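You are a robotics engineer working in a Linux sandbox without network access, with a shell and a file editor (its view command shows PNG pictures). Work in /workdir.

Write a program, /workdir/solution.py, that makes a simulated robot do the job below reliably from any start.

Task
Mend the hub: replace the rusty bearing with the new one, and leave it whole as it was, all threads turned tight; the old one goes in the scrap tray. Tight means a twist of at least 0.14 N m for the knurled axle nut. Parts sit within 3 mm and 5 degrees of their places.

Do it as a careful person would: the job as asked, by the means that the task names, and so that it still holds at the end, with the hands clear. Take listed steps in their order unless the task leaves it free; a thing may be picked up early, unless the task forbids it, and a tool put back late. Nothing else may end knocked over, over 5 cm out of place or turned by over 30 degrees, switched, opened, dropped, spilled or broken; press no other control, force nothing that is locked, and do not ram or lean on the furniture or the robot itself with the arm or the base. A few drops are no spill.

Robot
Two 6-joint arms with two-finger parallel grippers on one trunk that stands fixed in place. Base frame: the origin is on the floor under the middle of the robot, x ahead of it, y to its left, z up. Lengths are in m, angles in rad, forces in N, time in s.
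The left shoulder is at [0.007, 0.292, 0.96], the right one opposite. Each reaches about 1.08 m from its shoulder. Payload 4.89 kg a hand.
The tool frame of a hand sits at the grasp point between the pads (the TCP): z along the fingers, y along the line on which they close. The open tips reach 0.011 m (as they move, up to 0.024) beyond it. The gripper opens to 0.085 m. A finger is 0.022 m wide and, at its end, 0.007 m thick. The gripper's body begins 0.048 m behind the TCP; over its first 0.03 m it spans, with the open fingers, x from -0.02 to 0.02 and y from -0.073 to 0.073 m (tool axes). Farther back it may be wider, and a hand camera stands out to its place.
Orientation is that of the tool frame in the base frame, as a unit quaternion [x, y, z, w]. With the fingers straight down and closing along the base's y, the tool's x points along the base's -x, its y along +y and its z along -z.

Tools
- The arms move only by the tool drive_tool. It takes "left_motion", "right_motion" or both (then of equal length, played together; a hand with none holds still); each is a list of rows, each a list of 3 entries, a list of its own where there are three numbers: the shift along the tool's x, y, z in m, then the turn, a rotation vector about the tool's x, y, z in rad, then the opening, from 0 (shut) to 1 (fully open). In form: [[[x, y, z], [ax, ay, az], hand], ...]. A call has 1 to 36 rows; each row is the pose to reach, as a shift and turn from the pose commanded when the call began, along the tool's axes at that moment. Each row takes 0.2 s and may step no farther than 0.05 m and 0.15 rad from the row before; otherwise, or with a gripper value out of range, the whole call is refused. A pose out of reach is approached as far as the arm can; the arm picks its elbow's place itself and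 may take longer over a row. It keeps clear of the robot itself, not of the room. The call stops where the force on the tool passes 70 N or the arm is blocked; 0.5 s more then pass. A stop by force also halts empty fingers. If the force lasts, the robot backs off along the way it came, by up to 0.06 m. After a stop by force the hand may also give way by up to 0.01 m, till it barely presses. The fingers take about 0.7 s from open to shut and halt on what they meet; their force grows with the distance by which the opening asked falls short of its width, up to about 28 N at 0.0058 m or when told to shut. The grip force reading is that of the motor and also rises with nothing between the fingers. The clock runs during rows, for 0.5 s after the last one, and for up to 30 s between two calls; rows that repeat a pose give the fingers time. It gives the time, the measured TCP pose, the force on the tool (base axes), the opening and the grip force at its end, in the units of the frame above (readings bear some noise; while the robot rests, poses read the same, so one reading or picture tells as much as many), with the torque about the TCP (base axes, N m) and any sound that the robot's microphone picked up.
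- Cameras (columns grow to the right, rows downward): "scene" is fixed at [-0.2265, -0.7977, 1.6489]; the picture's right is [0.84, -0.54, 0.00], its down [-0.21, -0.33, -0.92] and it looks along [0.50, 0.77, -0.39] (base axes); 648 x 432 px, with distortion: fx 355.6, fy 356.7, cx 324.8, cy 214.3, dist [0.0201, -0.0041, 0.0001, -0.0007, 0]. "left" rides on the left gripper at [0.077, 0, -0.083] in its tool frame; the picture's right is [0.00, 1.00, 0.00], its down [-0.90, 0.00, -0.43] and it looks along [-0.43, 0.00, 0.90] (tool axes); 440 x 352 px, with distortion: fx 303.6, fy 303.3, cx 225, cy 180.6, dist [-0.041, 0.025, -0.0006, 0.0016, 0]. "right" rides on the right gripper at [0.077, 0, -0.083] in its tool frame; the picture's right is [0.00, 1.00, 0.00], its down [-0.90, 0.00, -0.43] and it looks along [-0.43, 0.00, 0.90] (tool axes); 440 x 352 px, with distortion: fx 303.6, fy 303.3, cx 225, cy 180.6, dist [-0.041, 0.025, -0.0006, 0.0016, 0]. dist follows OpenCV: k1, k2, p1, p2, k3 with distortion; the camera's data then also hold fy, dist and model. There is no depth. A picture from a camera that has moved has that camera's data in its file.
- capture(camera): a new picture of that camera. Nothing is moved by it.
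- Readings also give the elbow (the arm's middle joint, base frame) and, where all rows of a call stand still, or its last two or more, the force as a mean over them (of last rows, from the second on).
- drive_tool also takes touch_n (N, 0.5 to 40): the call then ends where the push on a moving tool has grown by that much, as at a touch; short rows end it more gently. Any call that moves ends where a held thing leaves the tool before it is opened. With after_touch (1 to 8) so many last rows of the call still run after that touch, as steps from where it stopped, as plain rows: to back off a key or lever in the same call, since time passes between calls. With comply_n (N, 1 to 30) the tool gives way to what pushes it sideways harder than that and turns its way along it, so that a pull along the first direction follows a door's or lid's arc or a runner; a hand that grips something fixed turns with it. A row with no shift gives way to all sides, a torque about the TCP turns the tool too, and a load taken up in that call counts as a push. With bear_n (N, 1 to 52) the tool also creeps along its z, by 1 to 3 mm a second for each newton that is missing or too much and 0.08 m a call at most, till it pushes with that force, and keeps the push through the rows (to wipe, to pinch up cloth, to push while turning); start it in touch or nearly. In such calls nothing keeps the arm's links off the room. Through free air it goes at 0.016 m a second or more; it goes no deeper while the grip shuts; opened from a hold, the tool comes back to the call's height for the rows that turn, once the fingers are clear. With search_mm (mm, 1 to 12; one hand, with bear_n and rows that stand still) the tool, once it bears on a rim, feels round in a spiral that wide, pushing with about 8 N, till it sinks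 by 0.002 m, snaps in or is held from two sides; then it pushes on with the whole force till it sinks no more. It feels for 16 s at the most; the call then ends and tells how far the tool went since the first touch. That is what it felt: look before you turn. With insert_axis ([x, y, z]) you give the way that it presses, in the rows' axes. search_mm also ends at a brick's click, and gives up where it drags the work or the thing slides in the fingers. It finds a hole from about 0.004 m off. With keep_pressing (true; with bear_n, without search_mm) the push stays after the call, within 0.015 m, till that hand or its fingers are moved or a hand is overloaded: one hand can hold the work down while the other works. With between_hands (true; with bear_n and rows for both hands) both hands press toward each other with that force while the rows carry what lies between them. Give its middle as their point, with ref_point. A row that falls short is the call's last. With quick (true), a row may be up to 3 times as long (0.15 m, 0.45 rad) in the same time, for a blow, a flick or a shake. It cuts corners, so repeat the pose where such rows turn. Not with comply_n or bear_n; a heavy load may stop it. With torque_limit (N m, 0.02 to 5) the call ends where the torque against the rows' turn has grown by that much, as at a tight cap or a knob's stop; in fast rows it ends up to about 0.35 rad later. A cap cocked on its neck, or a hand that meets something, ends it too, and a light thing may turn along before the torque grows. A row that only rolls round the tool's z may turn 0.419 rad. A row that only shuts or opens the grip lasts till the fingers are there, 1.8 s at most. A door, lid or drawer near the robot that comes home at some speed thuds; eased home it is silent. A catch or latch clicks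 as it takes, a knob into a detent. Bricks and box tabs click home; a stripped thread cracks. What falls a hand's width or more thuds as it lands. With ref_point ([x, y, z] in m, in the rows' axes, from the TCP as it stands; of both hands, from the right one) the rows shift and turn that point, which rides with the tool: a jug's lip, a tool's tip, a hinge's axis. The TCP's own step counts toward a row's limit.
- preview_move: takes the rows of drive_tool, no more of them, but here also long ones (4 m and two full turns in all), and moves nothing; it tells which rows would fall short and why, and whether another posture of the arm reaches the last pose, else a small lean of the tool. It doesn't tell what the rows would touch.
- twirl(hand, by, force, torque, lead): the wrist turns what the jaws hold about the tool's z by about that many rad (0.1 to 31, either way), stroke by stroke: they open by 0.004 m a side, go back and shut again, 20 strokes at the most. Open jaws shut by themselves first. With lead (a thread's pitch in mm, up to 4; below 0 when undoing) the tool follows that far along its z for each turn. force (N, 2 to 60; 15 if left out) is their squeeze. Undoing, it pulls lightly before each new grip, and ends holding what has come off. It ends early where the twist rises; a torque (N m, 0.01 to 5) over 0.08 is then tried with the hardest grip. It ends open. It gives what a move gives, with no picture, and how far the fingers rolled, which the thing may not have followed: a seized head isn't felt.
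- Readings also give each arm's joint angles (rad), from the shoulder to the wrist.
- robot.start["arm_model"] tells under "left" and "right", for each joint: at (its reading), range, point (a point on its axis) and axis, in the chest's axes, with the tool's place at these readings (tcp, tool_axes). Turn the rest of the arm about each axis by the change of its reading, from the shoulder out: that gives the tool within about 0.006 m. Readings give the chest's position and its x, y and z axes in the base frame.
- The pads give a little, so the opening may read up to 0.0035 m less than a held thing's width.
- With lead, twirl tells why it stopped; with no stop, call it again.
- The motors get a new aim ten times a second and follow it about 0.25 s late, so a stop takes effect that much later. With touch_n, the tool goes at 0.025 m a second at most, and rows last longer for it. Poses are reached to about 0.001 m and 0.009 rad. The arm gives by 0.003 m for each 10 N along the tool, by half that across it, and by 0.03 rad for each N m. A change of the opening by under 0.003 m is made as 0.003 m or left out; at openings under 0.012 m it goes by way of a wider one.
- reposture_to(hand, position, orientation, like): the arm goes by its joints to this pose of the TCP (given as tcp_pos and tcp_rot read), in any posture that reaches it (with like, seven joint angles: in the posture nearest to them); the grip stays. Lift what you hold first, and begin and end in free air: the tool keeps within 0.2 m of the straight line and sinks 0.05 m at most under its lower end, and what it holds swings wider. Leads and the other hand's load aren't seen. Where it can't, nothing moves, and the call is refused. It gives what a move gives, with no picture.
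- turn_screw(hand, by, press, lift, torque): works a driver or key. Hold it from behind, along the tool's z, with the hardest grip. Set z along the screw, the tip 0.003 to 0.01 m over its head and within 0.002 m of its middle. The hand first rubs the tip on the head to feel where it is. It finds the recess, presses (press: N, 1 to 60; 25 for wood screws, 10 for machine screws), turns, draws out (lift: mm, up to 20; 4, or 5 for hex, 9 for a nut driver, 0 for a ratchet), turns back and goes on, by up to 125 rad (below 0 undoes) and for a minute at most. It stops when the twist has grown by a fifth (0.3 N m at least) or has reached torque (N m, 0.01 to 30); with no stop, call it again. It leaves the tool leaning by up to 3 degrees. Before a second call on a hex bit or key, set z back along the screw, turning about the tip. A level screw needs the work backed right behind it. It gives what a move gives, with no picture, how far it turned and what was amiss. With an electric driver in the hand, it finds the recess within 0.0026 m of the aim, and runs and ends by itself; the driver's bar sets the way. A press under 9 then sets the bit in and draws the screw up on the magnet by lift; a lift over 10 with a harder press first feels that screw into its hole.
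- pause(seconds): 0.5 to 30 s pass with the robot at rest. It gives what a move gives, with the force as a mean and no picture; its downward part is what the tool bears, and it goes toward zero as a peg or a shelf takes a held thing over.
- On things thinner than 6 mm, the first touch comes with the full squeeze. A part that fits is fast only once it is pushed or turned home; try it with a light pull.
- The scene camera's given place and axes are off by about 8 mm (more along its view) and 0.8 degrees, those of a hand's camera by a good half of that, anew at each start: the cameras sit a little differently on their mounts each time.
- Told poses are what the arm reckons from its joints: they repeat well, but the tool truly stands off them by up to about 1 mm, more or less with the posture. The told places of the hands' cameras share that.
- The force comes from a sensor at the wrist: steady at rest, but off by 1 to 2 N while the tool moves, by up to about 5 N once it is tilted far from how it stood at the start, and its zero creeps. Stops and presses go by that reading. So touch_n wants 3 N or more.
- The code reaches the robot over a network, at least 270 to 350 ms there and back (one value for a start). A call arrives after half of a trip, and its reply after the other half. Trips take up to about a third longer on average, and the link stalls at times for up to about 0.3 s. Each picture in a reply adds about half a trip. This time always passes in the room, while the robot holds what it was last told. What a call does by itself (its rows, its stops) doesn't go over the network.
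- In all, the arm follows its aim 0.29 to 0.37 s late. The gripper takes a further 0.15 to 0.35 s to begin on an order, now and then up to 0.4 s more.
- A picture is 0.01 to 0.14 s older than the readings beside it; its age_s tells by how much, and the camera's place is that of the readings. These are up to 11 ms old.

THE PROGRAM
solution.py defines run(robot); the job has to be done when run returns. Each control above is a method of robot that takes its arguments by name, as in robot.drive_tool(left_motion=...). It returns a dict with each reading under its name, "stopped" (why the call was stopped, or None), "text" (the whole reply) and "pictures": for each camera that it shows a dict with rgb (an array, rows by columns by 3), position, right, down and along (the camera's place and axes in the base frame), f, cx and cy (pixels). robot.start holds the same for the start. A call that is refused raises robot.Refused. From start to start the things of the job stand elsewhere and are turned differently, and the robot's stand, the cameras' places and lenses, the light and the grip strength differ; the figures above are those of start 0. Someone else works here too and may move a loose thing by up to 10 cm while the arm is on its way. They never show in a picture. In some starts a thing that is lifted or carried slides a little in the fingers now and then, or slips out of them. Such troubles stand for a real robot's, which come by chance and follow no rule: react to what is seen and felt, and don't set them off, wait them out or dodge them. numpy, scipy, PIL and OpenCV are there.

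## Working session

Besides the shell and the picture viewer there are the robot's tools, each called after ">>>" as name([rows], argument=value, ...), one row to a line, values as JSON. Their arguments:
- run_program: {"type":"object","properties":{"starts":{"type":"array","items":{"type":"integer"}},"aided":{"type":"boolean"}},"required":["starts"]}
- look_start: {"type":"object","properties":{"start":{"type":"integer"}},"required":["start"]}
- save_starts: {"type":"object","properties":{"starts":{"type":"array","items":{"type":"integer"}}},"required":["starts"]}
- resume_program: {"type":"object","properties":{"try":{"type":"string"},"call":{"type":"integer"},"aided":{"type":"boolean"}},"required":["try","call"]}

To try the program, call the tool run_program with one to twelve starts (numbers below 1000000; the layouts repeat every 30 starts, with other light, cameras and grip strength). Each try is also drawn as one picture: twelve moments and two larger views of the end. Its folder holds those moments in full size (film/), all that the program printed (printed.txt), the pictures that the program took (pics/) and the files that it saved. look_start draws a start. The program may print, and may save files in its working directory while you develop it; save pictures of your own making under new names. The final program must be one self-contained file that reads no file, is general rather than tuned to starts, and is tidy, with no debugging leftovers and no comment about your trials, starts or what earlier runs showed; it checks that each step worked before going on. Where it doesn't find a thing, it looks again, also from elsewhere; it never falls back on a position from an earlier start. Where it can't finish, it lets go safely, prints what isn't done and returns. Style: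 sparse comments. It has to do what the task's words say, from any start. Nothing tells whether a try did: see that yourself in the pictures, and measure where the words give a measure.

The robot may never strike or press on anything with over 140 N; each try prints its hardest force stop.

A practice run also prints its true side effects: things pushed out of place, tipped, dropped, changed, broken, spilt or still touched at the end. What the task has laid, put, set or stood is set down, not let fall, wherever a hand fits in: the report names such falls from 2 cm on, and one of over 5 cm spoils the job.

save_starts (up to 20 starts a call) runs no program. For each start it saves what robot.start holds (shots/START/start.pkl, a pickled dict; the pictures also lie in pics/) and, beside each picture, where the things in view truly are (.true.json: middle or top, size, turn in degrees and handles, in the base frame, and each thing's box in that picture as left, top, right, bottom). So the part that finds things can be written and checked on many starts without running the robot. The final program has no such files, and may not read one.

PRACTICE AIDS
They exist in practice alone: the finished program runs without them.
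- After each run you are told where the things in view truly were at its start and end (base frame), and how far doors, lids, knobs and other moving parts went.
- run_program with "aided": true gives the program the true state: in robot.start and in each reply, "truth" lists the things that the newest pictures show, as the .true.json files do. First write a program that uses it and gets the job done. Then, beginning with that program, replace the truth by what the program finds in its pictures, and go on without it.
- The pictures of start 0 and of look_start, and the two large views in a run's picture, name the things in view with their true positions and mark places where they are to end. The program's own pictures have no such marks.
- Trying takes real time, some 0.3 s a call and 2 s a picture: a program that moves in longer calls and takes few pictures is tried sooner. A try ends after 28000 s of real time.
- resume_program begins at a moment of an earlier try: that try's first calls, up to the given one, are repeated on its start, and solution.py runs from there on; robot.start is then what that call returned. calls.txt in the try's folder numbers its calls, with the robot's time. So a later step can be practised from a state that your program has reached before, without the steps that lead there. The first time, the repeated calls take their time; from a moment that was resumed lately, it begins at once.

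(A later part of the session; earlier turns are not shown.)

```bash
cd /workdir && ls && ls src dev runs && wc -l src/*
```

```text
dev
pics
runs
shots
solution.py
src
start0
dev:
aided1.py
dims.py
explore1.py
explore2.py
explore3.py
explore4.py
explore5.py
explore6.py
explore7.py
explore8.py
explore9.py
lib.py
mont.py
shots.py
vis.py

runs:
003_start16
004_start14
005_start14
006_start14
007_start14
008_start14
009_start14
010_start14
010_start15
010_start26
010_start28
011_start14
011_start15
011_start44
011_start45
011_start74
011_start75
012_start14
012_start15
012_start31
012_start35
012_start45
012_start46
012_start50
012_start56
012_start58
012_start74
013_start74
014_start14
014_start15
014_start31
014_start35
014_start45
014_start46
014_start50
014_start56
014_start58
015_start35
015_start46

src:
a_model.py
b_vision.py
c_hand.py
d_job.py
  198 src/a_model.py
  191 src/b_vision.py
  173 src/c_hand.py
  603 src/d_job.py
 1165 total
```

```bash
cd /workdir && cat src/a_model.py src/b_vision.py
```

```text
"""Replace the rusty bearing of a hub that stands in an axle vise.

Things are found by fitting their outlines to the hand cameras' pictures. Every step begins
with a fresh look, so a part that has been moved or has slipped is taken from where it lies.
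"""
from dataclasses import dataclass, replace
from itertools import product

import cv2
import numpy as np
from scipy.optimize import least_squares
from scipy.spatial.transform import Rotation

X, Y, Z = np.eye(3)
FLAT = np.array([1.0, 1.0, 0.0])


class Mishap(Exception):
    """A step went wrong, and may be tried again after a new look."""


class Failure(Exception):
    """The job cannot go on."""


def spin(vector):
    return cv2.Rodrigues(np.asarray(vector, float))[0]


def rotvec(matrix):
    return Rotation.from_matrix(matrix).as_rotvec()


def unit(v):
    return v / np.maximum(np.linalg.norm(v, axis=-1, keepdims=True), 1e-12)


def apart(a, b):
    return np.linalg.norm((a - b) * FLAT, axis=-1)


def circle(n):
    a = np.arange(n) * 2 * np.pi / n
    return np.stack([np.cos(a), np.sin(a), 0 * a], -1)


# ---------------------------------------------------------------- shapes

@dataclass(frozen=True)
class Shape:
    """Cylinders (radius, z0, z1) and boxes (x0, x1, y0, y1, z0, z1) that make one thing."""
    name: str
    colour: str
    cylinders: tuple = ()
    boxes: tuple = ()
    seat: float = 0.0    # height of its foot on the axle, over the vise's foot
    width: float = 0.0   # between the fingers
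    depth: float = 0.0   # of the finger tips under its top

    @property
    def height(self):
        return max(solid[-1] for solid in self.cylinders + self.boxes)

    @property
    def radius(self):
        return max([c[0] for c in self.cylinders] + [np.hypot(b[1], b[3]) for b in self.boxes])


def box(x, y, z0, z1):
    return (-x / 2, x / 2, -y / 2, y / 2, z0, z1)


NUT = Shape('axle nut', 'steel', ((0.0141, 0.0015, 0.014),), seat=0.129, width=0.029, depth=0.012)
COVER = Shape('dust cover', 'black', ((0.0185, 0.0015, 0.011),), seat=0.117, width=0.037, depth=0.009)
SHELL = Shape('hub shell', 'red', ((0.021, 0, 0.01), (0.0287, 0.01, 0.012), (0.018, 0.012, 0.058),
                                   (0.0287, 0.058, 0.06), (0.021, 0.06, 0.07)),
              seat=0.047, width=0.042, depth=0.008)
SPACER = Shape('spacer sleeve', 'yellow', ((0.0094, 0.001, 0.05),), seat=0.056, width=0.019, depth=0.023)
RUSTY = Shape('rusty bearing', 'brown', ((0.0157, 0.001, 0.0104),), seat=0.046, width=0.032, depth=0.0098)
NEW = replace(RUSTY, name='new bearing', colour='seal')
VISE = Shape('axle vise', 'blue', boxes=(box(0.09, 0.12, 0, 0.01), box(0.058, 0.09, 0.01, 0.034)))
AXLE = Shape('axle', 'steel', ((0.01, 0.038, 0.046), (0.0058, 0.046, 0.145)), (box(0.036, 0.052, 0.036, 0.038),))
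TRAY = Shape('scrap tray', 'yellow', boxes=(box(0.085, 0.1, 0, 0.022),))
TRAY_WALLS = Shape('scrap tray', 'yellow', boxes=(
    (-0.0425, -0.0395, -0.05, 0.05, 0, 0.022), (0.0395, 0.0425, -0.05, 0.05, 0, 0.022),
    (-0.0425, 0.0425, -0.05, -0.047, 0, 0.022), (-0.0425, 0.0425, 0.047, 0.05, 0, 0.022)))
LEAFLET = Shape('leaflet', 'white', boxes=((0, 0.01, -0.42, 0, 0, 0.32),))
LEAFLET_LEAN = 0.63
TRAY_FLOOR = 0.004
SEAL_RADII = (0.0083, 0.0136)
NUT_BORE = 0.0065
PITCH_MM = 1.75


def tip_reach(opening):
    return np.interp(opening, (0, 0.032, 0.047, 0.085), (0.0236, 0.0232, 0.021, 0.011))


def gripper(opening):
    """Fingers and palm in the tool frame; the first four boxes are the fingers' ends."""
    y, tip = opening / 2, tip_reach(opening)
    side = [(-0.011, 0.011, y, y + 0.0075, tip - 0.04, tip),
            (-0.008, 0.008, y + 0.007, y + 0.0145, tip - 0.04, tip - 0.006),
            (-0.019, 0.019, y, y + 0.028, -0.05, tip - 0.04),
            (-0.014, 0.014, y, 0.062 + 0.13 * opening, -0.07, tip - 0.054)]
    both = [b for x0, x1, y0, y1, z0, z1 in side for b in ((x0, x1, y0, y1, z0, z1), (x0, x1, -y1, -y0, z0, z1))]
    return Shape('gripper', 'black', boxes=(*both, box(0.04, 0.1, -0.08, -0.048)))


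@dataclass(eq=False)
class Body:
    shape: Shape
    foot: np.ndarray
    rot: np.ndarray
    grounded: bool = False   # lies on the top

    @property
    def middle(self):
        return self.foot + self.rot[:, 2] * self.shape.height / 2

    @property
    def tilt(self):
        return np.arccos(np.clip(self.rot[2, 2], -1, 1))

    def distance(self, points):
        """Signed distance of points from the surface."""
        x, y, z = np.moveaxis((points - self.foot) @ self.rot, -1, 0)
        r = np.hypot(x, y)
        gaps = [(r - radius, np.maximum(z0 - z, z - z1)) for radius, z0, z1 in self.shape.cylinders]
        gaps += [(np.maximum(x0 - x, x - x1), np.maximum(y0 - y, y - y1), np.maximum(z0 - z, z - z1))
                 for x0, x1, y0, y1, z0, z1 in self.shape.boxes]
        return np.min([np.linalg.norm(np.maximum(g, 0), axis=0) + np.minimum(np.max(g, axis=0), 0)
                       for g in gaps], axis=0)

    def hit(self, eye, points):
        """How far along the rays from the eye to the points the body begins, 1 being at the point."""
        o = (eye - self.foot) @ self.rot
        d = (points - eye) @ self.rot + 1e-12
        spans = []
        for radius, z0, z1 in self.shape.cylinders:
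            a, b = (d[..., :2] ** 2).sum(-1), d[..., :2] @ o[:2]
            root = b * b - a * (o[:2] @ o[:2] - radius ** 2)
            half = np.sign(root) * np.sqrt(np.abs(root))
            ends = (z0 - o[2]) / d[..., 2], (z1 - o[2]) / d[..., 2]
            spans.append((np.maximum((-b - half) / a, np.minimum(*ends)),
                          np.minimum((-b + half) / a, np.maximum(*ends))))
        for solid in self.shape.boxes:
            ends = (np.array(solid[::2]) - o) / d, (np.array(solid[1::2]) - o) / d
            spans.append((np.minimum(*ends).max(-1), np.maximum(*ends).min(-1)))
        return np.min([np.where((near < far) & (far > 0), near, np.inf) for near, far in spans], axis=0)

    def outline(self, eye):
        """Points of the outline as seen from the eye, and the way outward at each."""
        o = (eye - self.foot) @ self.rot
        points, along = [], []
        for radius, z0, z1 in self.shape.cylinders:
            ring = circle(int(radius * 3500) + 12)
            for z in (z0, z1):
                points.append(ring * radius + Z * z)
                along.append(np.cross(Z, ring))
            graze = np.arccos(radius / max(radius, np.hypot(o[0], o[1])))
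            zs = np.arange(z0 + 0.001, z1, 0.002)
            for a in np.arctan2(o[1], o[0]) + np.array([graze, -graze]):
                points.append(spin(Z * a)[:, 0] * radius + np.outer(zs, Z))
                along.append(np.tile(Z, (len(zs), 1)))
        for solid in self.shape.boxes:
            limits = np.reshape(solid, (3, 2))
            for k in range(3):
                steps = np.arange(limits[k, 0] + 0.006, limits[k, 1] - 0.005, 0.003)
                grid = np.meshgrid(*[steps if i == k else limits[i] for i in range(3)])
                points.append(np.stack(grid, -1).reshape(-1, 3))
                along.append(np.tile(np.eye(3)[k], (len(points[-1]), 1)))
        points = np.vstack(points) @ self.rot.T + self.foot
        side = unit(np.cross(np.vstack(along) @ self.rot.T, points - eye))
        ahead, behind = (np.isfinite(self.hit(eye, points + s * side)) for s in (5e-5, -5e-5))
        keep = ahead != behind
        return points[keep], (side * np.where(ahead, -1, 1)[:, None])[keep]

    def rims(self, eye):
        """The visible edges as (points, ways outward, colour within); the last tells the body best.

        Steel looks much like the top, so the new bearing is told by its seal, and a nut that lies
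        on the top by the dark that shows through its bore."""
        if not (self.shape == NEW or self.shape == NUT and self.grounded):
            return [(*self.outline(eye), self.shape.colour)]
        o = (eye - self.foot) @ self.rot
        near, far = (self.shape.height, 0) if o[2] > 0 else (0, self.shape.height)
        ring = np.vstack([circle(48)] * 2)
        if self.shape == NEW:
            points = ring * np.repeat(SEAL_RADII, 48)[:, None] + Z * near
            outward, keep, colour = ring * np.repeat([-1, 1], 48)[:, None], slice(None), 'seal'
        else:
            points = ring * NUT_BORE + np.outer(np.repeat([near, far], 48), Z)
            through = o + (points - o) * ((np.repeat([far, near], 48) - o[2]) / (points[:, 2] - o[2]))[:, None]
            outward, keep, colour = ring, apart(through, 0) < NUT_BORE, 'dark'
        side = unit(np.cross(np.cross(Z, ring), points - o))
        side *= np.sign((side * outward).sum(1))[:, None]
        return [(*self.outline(eye), 'steel'), (points[keep] @ self.rot.T + self.foot, side[keep] @ self.rot.T, colour)]


# ---------------------------------------------------------------- vision

CAMERA_AT = np.array([0.077, 0.0, -0.083])
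CAMERA_AXES = np.array([[0, 1, 0], [-0.9028, 0, -0.43], [-0.43, 0, 0.9028]]).T


class View:
    """A hand camera's picture. `mount` is the camera's shift and turn off its nominal place."""

    def __init__(self, picture, tcp, opening, mount):
        self.told = np.stack([picture[k] for k in ('right', 'down', 'along')], -1)
        tool = self.told @ CAMERA_AXES.T
        self.told_eye = tcp + tool @ CAMERA_AT
        self.fingers = Body(gripper(opening), tcp, tool)
        self.mount = mount
        self.focal = np.array([picture['f'], picture.get('fy', picture['f'])])
        self.centre = np.array([picture['cx'], picture['cy']])
        self.lens = np.asarray(picture.get('dist', np.zeros(5)), float)
        self.rgb = balanced(picture['rgb'])

    @property
    def eye(self):
        return self.told_eye + self.told @ self.mount[:3]

    @property
    def axes(self):
        return self.told @ spin(self.mount[3:])

    def project(self, points):
        c = (points - self.eye) @ self.axes
        x, y = np.moveaxis(np.clip(c[..., :2] / np.maximum(c[..., 2:], 1e-3), -1.2, 1.2), -1, 0)
        k1, k2, p1, p2, k3 = self.lens
        r2 = x * x + y * y
        gain = 1 + r2 * (k1 + r2 * (k2 + r2 * k3))
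        bent = (x * gain + 2 * p1 * x * y + p2 * (r2 + 2 * x * x), y * gain + p1 * (r2 + 2 * y * y) + 2 * p2 * x * y)
        return np.stack(bent, -1) * self.focal + self.centre

    def on_plane(self, pixels, z):
        flat = cv2.undistortPoints(((pixels - self.centre) / self.focal)[:, None], np.eye(3), self.lens)[:, 0]
        rays = np.column_stack([flat, np.ones(len(flat))]) @ self.axes.T
        return self.eye + rays * (z - self.eye[2]) / np.minimum(rays[:, 2:], -0.05)

    def shows(self, points, bodies=()):
        """Which points are in the picture and hidden by neither the fingers nor the bodies."""
        pixels = self.project(points)
        seen = np.all((pixels > 3) & (pixels < np.array(self.rgb.shape[1::-1]) - 4), -1)
        for body in (self.fingers, *bodies):
            seen &= body.hit(self.eye, points) > 0.995
        return seen

    def across(self, points, outward, others, steps):
        """For the visible edge points: the points, their pixels and normals, and the colours along these."""
        seen = self.shows(points + 0.001 * outward, others) & self.shows(points - 0.001 * outward, others)
        points, outward = points[seen], outward[seen]
        pixels = self.project(points)
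        normals = unit(self.project(points + 1e-4 * outward) - pixels)
        lines = pixels[:, None] + np.reshape(steps, (-1, 1)) * normals[:, None]
        aside = normals[:, None, ::-1] * [1, -1]
        return points, pixels, normals, sum(sample(self.rgb, lines + k * aside) for k in (-1, 0, 1)) / 3

    def blobs(self, colour, z, hiding, area):
        """Middles, at height z, of the patches of a colour whose areas there lie in that range."""
        mask = cv2.morphologyEx((likeness(self.rgb, colour) > 0.5).astype(np.uint8), cv2.MORPH_OPEN, np.ones((2, 2)))
        pixels = np.argwhere(mask)[:, ::-1]
        if not len(pixels):
            return []
        points = self.on_plane(pixels.astype(float), z)
        mask[mask > 0] = self.shows(points, hiding)
        count, labels = cv2.connectedComponents(cv2.dilate(mask, np.ones((3, 3))))
        labels = (labels * mask)[pixels[:, 1], pixels[:, 0]]
        rays = points - self.eye
        areas = (rays @ self.axes[:, 2]) ** 3 / np.abs(rays[:, 2]) / self.focal.prod()
        return [points[labels == k].mean(0) for k in range(1, count) if area[0] < areas[labels == k].sum() < area[1]]

    def plain(self, grid):
        """Which cells of a grid on the top show a bare, even surface."""
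        rgb = sample(self.rgb, self.project(grid))
        level = rgb.mean(-1)
        slope = np.hypot(*np.gradient(cv2.GaussianBlur(np.log(level), (0, 0), 0.8)))
        tint = np.ptp(cv2.GaussianBlur(rgb, (0, 0), 1), axis=-1) / level
        return self.shows(grid) & (slope < 0.035) & (tint < 0.2) & (level > 0.42)


def balanced(rgb):
    """The picture scaled so that its bright, dull-coloured parts are a neutral 1."""
    rgb = cv2.GaussianBlur(rgb.astype(np.float32), (0, 0), 0.7) + 1
    pixels = rgb[::4, ::4].reshape(-1, 3)
    light = pixels.min(1)
    return rgb / np.median(pixels[light >= np.percentile(light, 60)], axis=0)


def likeness(rgb, colour):
    """About 1 for that colour and 0 for others."""
    r, g, b = np.moveaxis(rgb, -1, 0)
    level = (r + g + b) / 3 + 0.08
    dull = 2 - np.ptp(rgb, axis=-1) / level / 0.2
    value = {'red': (r - 1.6 * np.maximum(g, b)) / level / 0.45,
             'brown': np.minimum.reduce([r - 1.04 * g, 2.4 * g - r, 1.6 * b - g]) / level / 0.12,
             'yellow': (np.minimum(r, 1.4 * g) - 1.3 * b) / level / 0.4,
             'blue': (b - 1.15 * r) / level / 0.3,
             'seal': (b - 1.42 * np.maximum(r, g)) / level / 0.16,
             'black': np.minimum((0.55 - level) / 0.15, dull),
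             'dark': (0.42 - level) / 0.15,
             'steel': np.minimum((level - 0.3) / 0.1, dull)}[colour]
    return np.clip(value, 0, 1)


def sample(image, pixels):
    if not pixels.size:
        return np.zeros((*pixels.shape[:2], 3))
    pixels = pixels.astype(np.float32)
    return cv2.remap(image, pixels[..., 0], pixels[..., 1], cv2.INTER_LINEAR, borderMode=cv2.BORDER_REPLICATE)


def edges(view, body, others, reach):
    """Match the body's rims to the picture, by colour from afar and by contrast from near.

    Yields points, normals, the pixels found and their weights."""
    steps = np.arange(-reach - 1, reach + 1.01, 0.25)
    for points, outward, colour in body.rims(view.eye):
        if colour == 'steel' and reach > 5:
            continue
        points, pixels, normals, colours = view.across(points, outward, others, steps)
        if colour == 'steel' or reach < 3:
            change = np.linalg.norm(colours[:, :-8] - colours[:, 8:], axis=-1) / 0.15
        else:
            like = likeness(colours, colour)
            change = np.maximum(like[:, :-8] - like[:, 8:], 0) / 0.3
        best = np.argmax(change * np.exp(-0.5 * (steps[4:-4] / reach) ** 2), 1)
        off = steps[4:-4][best]
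        weights = np.minimum(change[np.arange(len(best)), best], 1) * (np.abs(off) < reach)
        yield points, normals, pixels + off[:, None] * normals, weights


def fit(views, bodies, others, shift, turn=0.0, camera=False, frame=np.eye(3), reaches=(12, 7, 4, 2, 2)):
    """Move the bodies as one till their rims match the views; return the share that matches.

    `shift` and `turn` are the spreads along and about the frame's axes, 0 where fixed.
    With `camera`, the camera's place on its mount is fitted too."""
    spread = np.concatenate([np.broadcast_to(s, 3) for s in (shift, turn, 0.005 * camera, 0.01 * camera)])
    free = spread > 0
    pivot, mount = bodies[0].middle, views[0].mount
    start, first = [(body.foot, body.rot) for body in bodies], mount.copy()

    def place(x):
        change = np.zeros(12)
        change[free] = x * spread[free]
        mount[:] = first + change[6:]
        rot = spin(frame @ change[3:6])
        for body, (foot, was) in zip(bodies, start):
            body.foot, body.rot = pivot + frame @ change[:3] + rot @ (foot - pivot), rot @ was

    def misses():
        return np.concatenate([((view.project(local @ body.rot.T + body.foot) - found) * normals).sum(1)
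                               for view, body, local, normals, found in matches])

    def residuals(x):
        place(x)
        miss = misses()
        return np.append(weights * miss / (1 + (miss / (0.3 * reach)) ** 2) ** 0.25, x)

    x, share = np.zeros(free.sum()), 0.0
    for reach in reaches:
        matches, weights = [], np.zeros(0)
        for view, body in product(views, bodies):
            rest = [b for b in (*bodies, *others) if b is not body]
            for points, normals, found, weight in edges(view, body, rest, reach):
                matches.append((view, body, (points - body.foot) @ body.rot, normals, found))
                weights = np.append(weights, weight)
        share = 0.0
        if len(weights) >= 20:
            x = least_squares(residuals, x, max_nfev=12).x
            place(x)
            share = np.mean(weights * (np.abs(misses()) < 1))
    return share


def colour_match(views, body, others):
    """How well the body's colour shows within its rim and not beyond it, up to 1."""
    scores = []
    for view in views:
        points, outward, colour = body.rims(view.eye)[-1]
        like = likeness(view.across(points, outward, others, (-1.7, 2.2))[3], colour)
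        scores += list(like[:, 0] - like[:, 1] * (colour != 'steel'))
    match = np.sum(scores) / max(len(scores), 20)
    if body.shape == NUT:
        face = body.foot + (circle(24) * 0.0105 + Z * NUT.height) @ body.rot.T
        match *= np.mean([likeness(sample(view.rgb, view.project(face)[None]), 'steel') for view in views])
    return match
```

```bash
cd /workdir && cat src/c_hand.py
```

```text
# ---------------------------------------------------------------- arms

DOWN = np.diag([-1.0, 1.0, -1.0])
FULL_OPENING = 0.085
CREEP = 0.0012   # m a row, where a touch is expected
# Camera, its bracket and the gripper's base as balls (x, y, z, radius) in the tool frame.
WRIST_BALLS = np.array([(0.08, 0, -0.092, 0.028), (0.045, 0, -0.11, 0.025), (0, 0, -0.11, 0.042)])
LINK_RADIUS = 0.06


def pointing(yaw, pitch=0.0):
    """Tool axes with the fingers down and leaning toward the heading; the camera is behind."""
    return spin(Z * yaw) @ spin(-Y * pitch) @ DOWN


def filled(boxes):
    grids = [np.meshgrid(*[np.linspace(a, b, int((b - a) / 0.008) + 2) for a, b in np.reshape(solid, (3, 2))])
             for solid in boxes]
    return np.vstack([np.stack(grid, -1).reshape(-1, 3) for grid in grids])


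class Hand:
    """One arm. Its rows count from the pose last commanded, so that is kept in `aim` and `aim_rot`."""

    def __init__(self, robot, side):
        self.robot, self.side = robot, side
        model = {key: np.array(value) for key, value in robot.start['arm_model'][side].items()}
        chest, chest_axes = np.array(robot.start['chest position']), np.array(robot.start['chest axes'])
        self.home, self.limits = model['at'], model['range']
        self.pivots, self.hinges = chest + model['point'] @ chest_axes, model['axis'] @ chest_axes
        self.home_tcp, self.home_rot = chest + model['tcp'] @ chest_axes, (model['tool_axes'] @ chest_axes).T
        self.roll_sign = np.sign(self.hinges[-1] @ self.home_rot[:, 2])
        self.rest_at = self.pivots[0] * [0, 1.2, 1] + [0.38, 0, 0.24]
        self.mount, self.calibrated = np.zeros(6), False
        self.load = None   # the held body, in the tool frame
        self.read(robot.start)
        self.aim, self.aim_rot, self.opening = self.tcp, self.rot, FULL_OPENING
        self.clear_z = self.tcp[2] - 0.03   # over this, nothing is in the way

    def read(self, reply):
        self.tcp, quaternion, self.force, self.torque, self.width, self.joints = (
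            np.array(reply[f'{self.side}_{key}'])
            for key in ('tcp_pos', 'tcp_rot', 'ft_force', 'ft_torque', 'gripper_width', 'joint angles'))
        self.rot = Rotation.from_quat(quaternion).as_matrix()

    def held(self):
        return Body(self.load.shape, self.tcp + self.rot @ self.load.foot, self.rot @ self.load.rot)

    def look(self):
        picture = self.robot.capture(camera=self.side)['pictures'][self.side]
        return View(picture, self.tcp, self.width, self.mount)

    def solve(self, tcp, rot):
        """Joint angles and the joints' places for a pose, or None if it is out of reach."""
        joints = self.home.copy()
        roll = self.home_rot.T @ rot
        joints[-1] += self.roll_sign * np.arctan2(roll[1, 0] - roll[0, 1], roll[0, 0] + roll[1, 1])
        for _ in range(30):
            turn, shift, pivots, hinges = np.eye(3), np.zeros(3), np.zeros((7, 3)), np.zeros((7, 3))
            for k, angle in enumerate(joints - self.home):
                pivots[k], hinges[k] = turn @ self.pivots[k] + shift, turn @ self.hinges[k]
                step = spin(hinges[k] * angle)
                turn, shift = step @ turn, step @ (shift - pivots[k]) + pivots[k]
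            at = turn @ self.home_tcp + shift
            error = np.append(tcp - at, 0.3 * rotvec(rot @ (turn @ self.home_rot).T))
            if np.linalg.norm(error) < 0.001:
                joints[-1] = (joints[-1] + np.pi) % (2 * np.pi) - np.pi
                room = np.minimum(joints - self.limits[:, 0], self.limits[:, 1] - joints)
                return (joints, pivots) if np.all(room[self.limits[:, 1] > 0] > 0.25) else None
            rates = np.vstack([np.cross(hinges, at - pivots).T, 0.3 * hinges.T])
            change = rates.T @ np.linalg.solve(rates @ rates.T + 1e-4 * np.eye(6), error)
            joints += change * min(1, 0.4 / np.abs(change).max())
        return None

    def clearances(self, tcp, rot, opening, bodies, top):
        """Least gaps of the fingers and of the rest of the arm, coming down to a pose from above."""
        solved = self.solve(tcp, rot)
        if solved is None or self.solve(tcp * FLAT + Z * max(self.crossing(rot), tcp[2]), rot) is None:
            return -1, -1
        boxes = gripper(opening).boxes
        fingers, palm = (filled(part) @ rot.T + tcp for part in (boxes[:4], boxes[4:]))
        links = np.vstack([np.linspace(a, b, 7) for a, b in zip(solved[1][3:], solved[1][4:])])
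        rest = np.vstack([palm, WRIST_BALLS[:, :3] @ rot.T + tcp, links])
        radii = np.concatenate([np.zeros(len(palm)), WRIST_BALLS[:, 3], np.full(len(links), LINK_RADIUS)])
        lifts = Z * np.array([0, 0.015, 0.04, 0.08])[:, None, None]
        return (min(fingers[:, 2].min() - top + 0.002, *(b.distance(fingers + lifts).min() for b in bodies)),
                min((rest[:, 2] - radii).min() - top, *((b.distance(rest + lifts) - radii).min() for b in bodies)))

    def crossing(self, rot):
        """The height of the TCP at which the hand and its load pass over everything."""
        hang = 0.026
        if self.load:
            ends = self.load.foot + np.outer((0, self.load.shape.height), self.load.rot[:, 2])
            for r in (rot, self.aim_rot):
                rim = self.load.shape.radius * np.linalg.norm((r @ self.load.rot)[:2, 2])
                hang = max(hang, rim - (ends @ r.T)[:, 2].min())
        return self.clear_z + hang

    def row(self, tcp, rot, share=1.0):
        shift, turn = self.aim_rot.T @ (tcp - self.aim), rotvec(self.aim_rot.T @ rot)
        return [(shift * share).tolist(), (turn * share).tolist(), min(1.0, float(self.opening) / FULL_OPENING)]

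    def drive(self, rows, **options):
        reply = self.robot.drive_tool(**{f'{self.side}_motion': rows}, **options)
        self.read(reply)
        self.aim, self.aim_rot = self.tcp, self.rot
        stop = reply['stopped'] or ''
        if self.load and self.opening == 0 and ('left the tool' in stop or self.width < self.load.shape.width - 0.005):
            raise Mishap(f'the {self.load.shape.name} slipped')
        return stop

    def move(self, tcp=None, rot=None, opening=None, step=0.04, hold=0, **options):
        """Move straight to a pose; return whether a touch that was asked for ended the move."""
        tcp, rot = self.aim if tcp is None else tcp, self.aim_rot if rot is None else rot
        self.opening = self.opening if opening is None else opening
        shift, turn, _ = self.row(tcp, rot)
        count = int(max(np.linalg.norm(shift) / step, np.linalg.norm(turn) / 0.13)) + 1
        if count + hold > 36:
            part = self.aim + (tcp - self.aim) * 30 / count, self.aim_rot @ spin(np.array(turn) * 30 / count)
            return self.move(*part, step=step, **options) or self.move(tcp, rot, step=step, hold=hold, **options)
        stop = self.drive([self.row(tcp, rot, min(k / count, 1)) for k in range(1, count + hold + 1)], **options)
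        if 'as much as was asked' in stop:
            return True
        if stop or np.linalg.norm(self.tcp - tcp) > 0.003 + 0.0003 * np.linalg.norm(self.force):
            raise Mishap(stop or 'the arm fell short')
        self.aim, self.aim_rot = tcp, rot
        return False

    def trim(self, tcp):
        """Move to a place close by, and work off what the joints' friction leaves."""
        rot = self.aim_rot
        point = self.load.foot if self.load else Z * 0.02
        self.move(tcp)
        for _ in range(4):
            error = tcp + rot @ point - (self.tcp + self.rot @ point)
            if apart(error, 0) < 0.0004:
                break
            self.move(self.aim + 0.7 * error)

    def go(self, tcp, rot, opening=None):
        """Rise clear, cross over and come down to a pose."""
        height = self.crossing(rot)
        if self.aim[2] < height - 0.002:
            self.move(self.aim * FLAT + Z * height, step=0.02)
        solved = self.solve(tcp, rot)
        roll = (solved[0][-1] - self.joints[-1]) * self.roll_sign if solved else 0
        if abs(roll) > 2.2:
            self.move(rot=self.aim_rot @ spin(Z * roll / 2))
        self.move(tcp * FLAT + Z * max(height, tcp[2]), rot, opening)
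        if tcp[2] < height:
            self.move(tcp, step=0.02)

    def reaches(self, tcp, rot):
        rows = [self.row(tcp * FLAT + Z * max(self.crossing(rot), tcp[2]), rot), self.row(tcp, rot)]
        text = self.robot.preview_move(**{f'{self.side}_motion': rows})['text']
        return 'fall short' not in text

    def search(self):
        """Press the load down and feel round till it sinks onto the axle."""
        still = [self.row(self.aim, self.aim_rot)] * 3
        self.drive(still, bear_n=8, search_mm=5, insert_axis=(-self.aim_rot[2]).tolist())

    def twirl(self, **options):
        reply = self.robot.twirl(hand=self.side, **options)
        self.read(reply)
        self.aim, self.aim_rot = self.tcp, self.rot
        self.opening = 0 if self.width < NUT.width + 0.002 else self.width
        return reply['text']

    def rest(self):
        self.go(self.rest_at, DOWN, FULL_OPENING)
```

```bash
cd /workdir && sed -n 1,330p src/d_job.py
```

```text
# ---------------------------------------------------------------- finding things

CELL = 0.002
CLOSE, WIDE = 0.2, 0.33   # heights of the TCP over the top for a look
LOOKOUTS = [((-0.03, 0), 0), ((0.08, 0.14), 0), ((0.06, -0.15), 0), ((-0.1, 0.15), 0), ((-0.1, -0.15), 0),
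            ((0.2, 0.22), 0), ((0.05, 0), -1.3), ((0.05, 0), 1.3), ((-0.05, 0.15), -1.3), ((-0.05, -0.15), 1.3)]
GOOD, FAIR = 0.55, 0.3


class Bench:
    """What is known of the things on the top, and the looks that keep it true."""

    def __init__(self, robot):
        self.right, self.left = Hand(robot, 'right'), Hand(robot, 'left')
        self.hand = self.right
        self.at = {}

    @property
    def hub(self):
        return self.at[VISE].foot

    @property
    def top(self):
        return self.hub[2]

    def on_axle(self, body):
        return bool(body.shape.seat) and apart(body.middle, self.hub) < 0.005 and not body.grounded

    def seated(self, body):
        return self.on_axle(body) and abs(body.foot[2] - self.top - body.shape.seat) < 0.002

    def in_tray(self, body):
        tray = self.at.get(TRAY)
        return tray is not None and tray.distance(body.middle * FLAT + Z * tray.middle[2]) < -0.012

    def stack(self):
        return [self.at[VISE], self.at[AXLE], *(body for body in self.at.values() if self.on_axle(body))]

    def others(self, shape=None):
        absent = (shape, self.hand.load and self.hand.load.shape)
        return [replace(body, shape=TRAY_WALLS) if body.shape == TRAY else body
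                for body in self.at.values() if body.shape not in absent]

    def overlook(self, point, height, yaw=0.0, pitch=0.0, side=0.0):
        """Take a picture of a point, leaning toward it if it is too far; None if out of reach."""
        hand = self.hand
        outward = unit((point - hand.pivots[0]) * FLAT)
        for lean in (0, 0.2, 0.4, 0.56):
            rot = spin(np.cross(outward, Z) * lean) @ pointing(yaw, pitch)
            eye, ray = rot @ (CAMERA_AT + Y * side), rot @ (Z - 0.36 * X)
            tcp = point - eye - ray * (point[2] - eye[2] - self.top - height) / ray[2]
            if ray[2] < -0.5 and hand.solve(tcp, rot):
                hand.go(tcp, rot, None if hand.load else FULL_OPENING)
                return hand.look()
        return None

    def find_hub(self):
        """Find the whole hub from high up, at whatever height it stands."""
        hand, chest = self.hand, self.hand.pivots[0, 2]
        for x, y in ((0.55, -0.15), (0.68, -0.15), (0.5, 0.1), (0.5, -0.4), (0.42, -0.15)):
            hand.go(np.array([x, y, chest + 0.28]), DOWN)
            view, found = hand.look(), []
            for z in chest - np.array([0.01, 0.06, 0.11, 0.16, 0.21]):
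                for point, yaw in product(view.blobs('blue', z + 0.02, (), (0.003, 0.02)), (0, 0.8, 1.6, 2.4)):
                    group = [Body(s, point + Z * (s.seat - 0.02), spin(Z * yaw)) for s in (VISE, AXLE, SHELL, COVER, NUT)]
                    share = fit([view], group, (), (0.02, 0.02, 0.03), (0, 0, 0.3), reaches=(16, 10, 6, 4, 2))
                    found.append((share * colour_match([view], group[2], group[3:]), group))
            score, group = max(found, key=lambda f: f[0], default=(0, None))
            if score > 0.45:
                self.at = {body.shape: body for body in group}
                self.right.clear_z = self.left.clear_z = self.top + AXLE.height + 0.012
                return view
        raise Failure('the hub was not found')

    def calibrate(self, views=(), height_known=True):
        """Find how the hand's camera sits on its mount, from views of the vise all round."""
        views = list(views)
        for height, yaw, pitch in ((0.22, 0, 0), (0.19, 1.4, 0), (0.19, -1.4, 0), (0.2, 0, 0.45), (0.19, 0, 0)):
            views += filter(None, [self.overlook(self.hub + Z * 0.09, height, yaw, pitch)])
        self.fit_camera(views, 0 if height_known else 0.01)
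        return views

    def fit_camera(self, views, rise):
        group = self.stack()
        share = fit(views, group, [b for b in self.others() if b not in group], (0.01, 0.01, rise), (0, 0, 0.05),
                    camera=True, reaches=(20, 12, 8, 4, 2, 2))
        if share < 0.5:
            raise Mishap('the pictures of the hub do not agree')
        self.hand.calibrated = True

    def map_top(self):
        """Map the bare part of the top, and from it the foot of the leaflet behind."""
        xs, ys = np.arange(-0.26, 0.32, CELL), np.arange(-0.36, 0.36, CELL)
        self.grid = self.hub + np.stack(np.meshgrid(xs, ys, 0, indexing='ij'), -1)[:, :, 0]
        around = np.abs(apart(self.grid, self.hub) - 0.095) < 0.015
        bare = np.zeros_like(around)
        for offset, yaw in LOOKOUTS[:3]:
            view = self.overlook(self.hub + (*offset, 0), WIDE, yaw)
            if view:
                plain = cv2.erode(view.plain(self.grid).astype(np.uint8), np.ones((3, 3)))
                labels = cv2.connectedComponents(plain, connectivity=4)[1]
                bare |= labels == 1 + np.argmax(np.bincount(labels[around], minlength=2)[1:])
        if not bare.any():
            raise Mishap('no bare place was seen')
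        self.room = cv2.distanceTransform(np.pad(bare, 1).astype(np.uint8), cv2.DIST_L2, 5)[1:-1, 1:-1] * CELL
        self.bounds = self.grid[bare].min(0) - 0.02, self.grid[bare].max(0) + (0.06, 0.03, 0)
        back = xs[len(xs) - 1 - np.argmax(bare[::-1], 0)]
        foot = np.median(back[(ys > -0.12) & (ys < 0.05)]) + 0.003
        end = ys[(ys > 0) & (back > foot + 0.02)].min(initial=ys[-1])
        self.at[LEAFLET] = Body(LEAFLET, self.hub + (foot, end, 0), spin(Y * LEAFLET_LEAN))

    def candidates(self, view, shape):
        """Places on the top where the thing's colour shows."""
        colour = 'dark' if shape == NUT else shape.colour
        hiding = [body for body in self.at.values() if body.shape != shape and (
            body.shape == LEAFLET or colour in ('black', 'dark') or colour == 'yellow' and body.shape in (TRAY, AXLE))]
        face = 1.3e-4 if shape == NUT else 2 * shape.radius * max(shape.height, 1.4 * shape.radius)
        points = view.blobs(colour, self.top + min(shape.height / 2, 0.02), hiding, (0.08 * face, 3 * face))
        points = [p for p in points if np.all((p > self.bounds[0])[:2] & (p < self.bounds[1])[:2])]
        last = self.at.get(shape, self.at[VISE]).foot
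        return sorted(points, key=lambda p: apart(p, last))[:4]

    def judge(self, views, body):
        """Fit a guess to the views, settle it on what it rests on, and score it."""
        shape, others = body.shape, self.others(body.shape)
        if shape == VISE:
            riders = [replace(b, foot=body.foot + (b.foot - self.hub), rot=body.rot) for b in self.stack()[1:]]
            others = [b for b in others if b not in self.stack()] + riders
        if shape.boxes:
            share = fit(views, [body], others, (0.01, 0.01, 0), (0, 0, 0.2))
        elif self.on_axle(body) and body.tilt == 0:
            share = fit(views, [body], others, (1e-4, 1e-4, 0.003), reaches=(5, 3, 2))
        else:
            share = fit(views, [body], others, 0.008, 0.15)
            if body.rot[2, 2] < 0:
                body.foot, body.rot = 2 * body.middle - body.foot, body.rot @ spin(X * np.pi)
            floor = self.top + TRAY_FLOOR * self.in_tray(body)
            body.grounded = body.tilt < 0.2 and abs(body.middle[2] - shape.height / 2 - floor) < 0.0035
            if body.grounded:
                body.foot, body.rot = body.middle * FLAT + Z * floor, np.eye(3)
                share = fit(views, [body], others, (0.005, 0.005, 0), reaches=(4, 2, 2))
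        return share * min(1, colour_match(views, body, others) / 0.45) ** 2, body

    def recognise(self, views, shape):
        """The thing as the views show it, or None."""
        guesses = [replace(self.at[shape])] if shape in self.at else []
        if shape.seat and views[0].shows(self.hub + Z * shape.seat):
            rises = np.arange(0, 0.017, 0.002) if shape == NUT else (0,)
            guesses += [Body(shape, self.hub + Z * (shape.seat + rise), np.eye(3)) for rise in rises]
        seen = [(view, point) for view in views for point in self.candidates(view, shape)]
        for (_, point), yaw in product(seen, (0, 0.8, 1.6, 2.4) if shape.boxes else (0,)):
            guesses.append(Body(shape, point * FLAT + Z * self.top, spin(Z * yaw), True))
        found = []
        for guess in guesses:
            found.append(self.judge(views, guess))
            if found[-1][0] > GOOD and found[-1][1].grounded:
                return found[-1][1]
        score, body = max(found, key=lambda f: f[0], default=(0, None))
        if shape.seat and shape != NUT and not (score > GOOD and self.seated(body)):
            found += [self.judge(views, guess) for guess in self.odd_guesses(seen, shape)]
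            score, body = max(found, key=lambda f: f[0], default=(0, None))
        return body if score > FAIR else None

    def odd_guesses(self, seen, shape):
        """The part leaning or on its side, wherever two views' rays to its colour meet."""
        for (first, a), (second, b) in product(seen, seen):
            if id(first) < id(second):
                rays = np.stack([a - first.eye, second.eye - b], -1)
                along = np.linalg.lstsq(rays, second.eye - first.eye, rcond=None)[0]
                middle = first.eye + rays[:, 0] * along[0]
                if np.linalg.norm(middle - second.eye + rays[:, 1] * along[1]) < 0.008 and middle[2] > self.top - 0.01:
                    for turn in (np.zeros(3), *circle(6) * 0.55, *circle(8) * 1.1, *circle(12)[:6] * np.pi / 2):
                        yield Body(shape, middle - spin(turn)[:, 2] * shape.height / 2, spin(turn))

    def inspect(self, shape, point, yaw=0.0):
        """Look closely from two sides for the thing near a point, and note what else has moved."""
        for _ in range(2):
            views = [view for side in (0.035, -0.035) if (view := self.overlook(point, CLOSE, yaw, side=side))]
            if len(views) < 2:
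                return None
            if shape != VISE and apart(point, self.hub) < 0.06:
                self.note(self.recognise(views, VISE) or self.locate(VISE))
            body = self.recognise(views, shape)
            if body is None:
                return None
            self.note(body)
            if apart(body.middle, point) < 0.03:
                break
            point = body.middle
        for other in list(self.at.values()):
            if other.grounded and other.shape not in (shape, VISE) and not self.still_there(views[0], other):
                self.note(self.recognise(views, other.shape) or other)
        return body

    def still_there(self, view, body):
        """False only if the place is in plain sight and the thing is not in it."""
        others = self.others(body.shape)
        return (view.shows(body.rims(view.eye)[-1][0], others).mean() < 0.8
                or colour_match([view], body, others) > 0.15)

    def note(self, body):
        if body.shape == VISE:
            if apart(body.foot, self.hub) < 0.0005:
                return
            for rider in self.stack()[1:]:
                rider.foot = rider.foot + body.foot - self.hub
            self.at[AXLE].rot = body.rot
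        self.at[body.shape] = body

    def locate(self, shape):
        """Find a thing: where it last was, or else from further and further places."""
        body = shape in self.at and self.inspect(shape, self.at[shape].middle)
        for offset, yaw in LOOKOUTS:
            view = not body and self.overlook(self.hub + (*offset, 0), WIDE, yaw)
            for point in self.candidates(view, shape)[:2] if view else ():
                body = body or self.inspect(shape, point, yaw)
        if not body:
            raise Failure(f'the {shape.name} was not found')
        return body


# ---------------------------------------------------------------- the job

SLANT = 0.56   # a bearing is held aslant, or the palm would meet the axle before it is seated
PLAY = 0.014   # how much wider than a part the fingers open
TWIST = 0.2    # N m that the nut must bear without turning
TRIES = 10


class Job(Bench):
    def survey(self):
        self.left.rest()
        views = self.calibrate([self.find_hub()], height_known=False)
        self.map_top()
        rise = self.feel_top() - self.top
        for body in self.at.values():
            body.foot = body.foot + Z * rise
        self.fit_camera(views, 0)
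        self.locate(TRAY)
        self.locate(NEW)
        for shape in (RUSTY, SPACER):
            self.at[shape] = Body(shape, self.hub + Z * shape.seat, np.eye(3))

    def feel_top(self):
        hand, spot = self.hand, next(self.free_spots())
        hand.go(spot + Z * (tip_reach(0) + 0.01), DOWN, 0)
        if not hand.move(hand.aim - Z * 0.02, step=CREEP, touch_n=4):
            raise Mishap('the top was not felt where it was seen')
        return hand.tcp[2] - tip_reach(0)

    def free_spots(self):
        """Bare places near the hub, the best first; a slanted hand needs room in front of things."""
        points, room = self.grid[::5, ::5] * FLAT + Z * self.top, self.room[::5, ::5]
        things = [body for body in self.others() if body.shape != LEAFLET]
        room = np.min([room, *(body.distance(points) for body in things)], axis=0)
        spacing = np.min([apart((points - body.middle) * (0.45, 1, 0), 0) for body in things], axis=0)
        worth = np.minimum(room, 0.065) + np.minimum(spacing, 0.085) - 0.15 * apart(points, self.hub)
        worth[(room < 0.035) | (points[..., 0] > self.hub[0] + 0.03)] = -1
        while worth.max() > -1:
            spot = points[np.unravel_index(worth.argmax(), worth.shape)]
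            worth[apart(points, spot) < 0.035] = -1
            yield spot
        raise Failure('there is no free place on the top')

    def best_pose(self, hand, poses, opening, others):
        """Of poses (extra cost, tcp, rot) the most upright one that is clear of things, or None."""
        ranked = sorted(((extra + np.arccos(-rot[2, 2].clip(-1, 1)) + 0.3 * np.linalg.norm(rotvec(rot @ DOWN)), tcp, rot)
                         for extra, tcp, rot in poses), key=lambda pose: pose[0])
        clear = []
        for cost, tcp, rot in ranked:
            if rot[2, 2] > -0.5 or len(clear) > 3 and cost > sorted(c[0] for c in clear)[3]:
                continue
            fingers, rest = hand.clearances(tcp, rot, opening, others, self.top)
            if fingers > 0.0005 and rest > 0.004:
                clear.append((cost + 150 * max(0, 0.004 - fingers) + 50 * max(0, 0.02 - rest), tcp, rot))
        for _, tcp, rot in sorted(clear, key=lambda pose: pose[0])[:6]:
            if hand is not self.hand or hand.reaches(tcp, rot):
                return tcp, rot
        return None

    def grip_for(self, hand, body, pitches):
        """The TCP, axes and opening with which to take a part by its sides, or None."""
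        shape, poses = body.shape, []
        for pitch, heading, flip, inset in product(pitches, circle(24), (0, 1), (0, 0.004)):
            if flip and (not pitch or body.tilt < 0.1) or inset and body.tilt < 0.1 or pitch > SLANT and not flip:
                continue
            rot = body.rot @ pointing(np.arctan2(heading[1], heading[0]), pitch)
            lead = np.interp(pitch, (0, SLANT), (0.011, 0.003)) + inset
            corner = body.foot + body.rot @ (Z * (shape.height - shape.depth + inset / 2) - heading * lead)
            poses.append((pitch / 2 + 50 * inset, corner - rot @ (0.011, 0, tip_reach(shape.width)),
                          rot @ spin(Z * np.pi * flip)))
        for play in (PLAY, PLAY / 2):
            pose = self.best_pose(hand, poses, shape.width + play, [*self.others(shape), body])
            if pose:
                return (*pose, shape.width + play)
        return None

    def pose_for(self, foot):
        """The pose in which the held part stands upright at a place, or None."""
        hand = self.hand
        rots = [spin(Z * yaw) @ hand.load.rot.T for yaw in np.arange(24) * np.pi / 12]
        poses = [(0, foot - rot @ hand.load.foot, rot) for rot in rots]
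        return self.best_pose(hand, poses, hand.load.shape.width + PLAY, self.others())

    def use(self, hand):
        if hand is not self.hand:
            self.hand.rest()
            self.hand = hand
        if not hand.calibrated:
            self.calibrate()

    def reach_round(self, body, pitches=(0,)):
        """Bring the open fingers round a part."""
        hand, shape = self.hand, body.shape
        grip = self.grip_for(hand, body, pitches)
        if grip is None:
            raise Failure(f'there is no way to grip the {shape.name}')
        tcp, rot, opening = grip
        hand.go(tcp + Z * 0.04, rot, opening)
        if body.grounded:
            view, near, others = hand.look(), replace(body), self.others(shape)
            fit([view], [near], others, (0.005, 0.005, 0))
            if colour_match([view], near, others) < 0.25 or apart(near.foot, body.foot) > 0.004:
                raise Mishap(f'the {shape.name} has been moved')
            tcp, body.foot = tcp + (near.foot - body.foot) / 2, (near.foot + body.foot) / 2
        if hand.move(tcp + Z * 0.004, step=0.003, touch_n=6):
            raise Mishap(f'something is in the way of the {shape.name}')
        hand.trim(tcp)
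```

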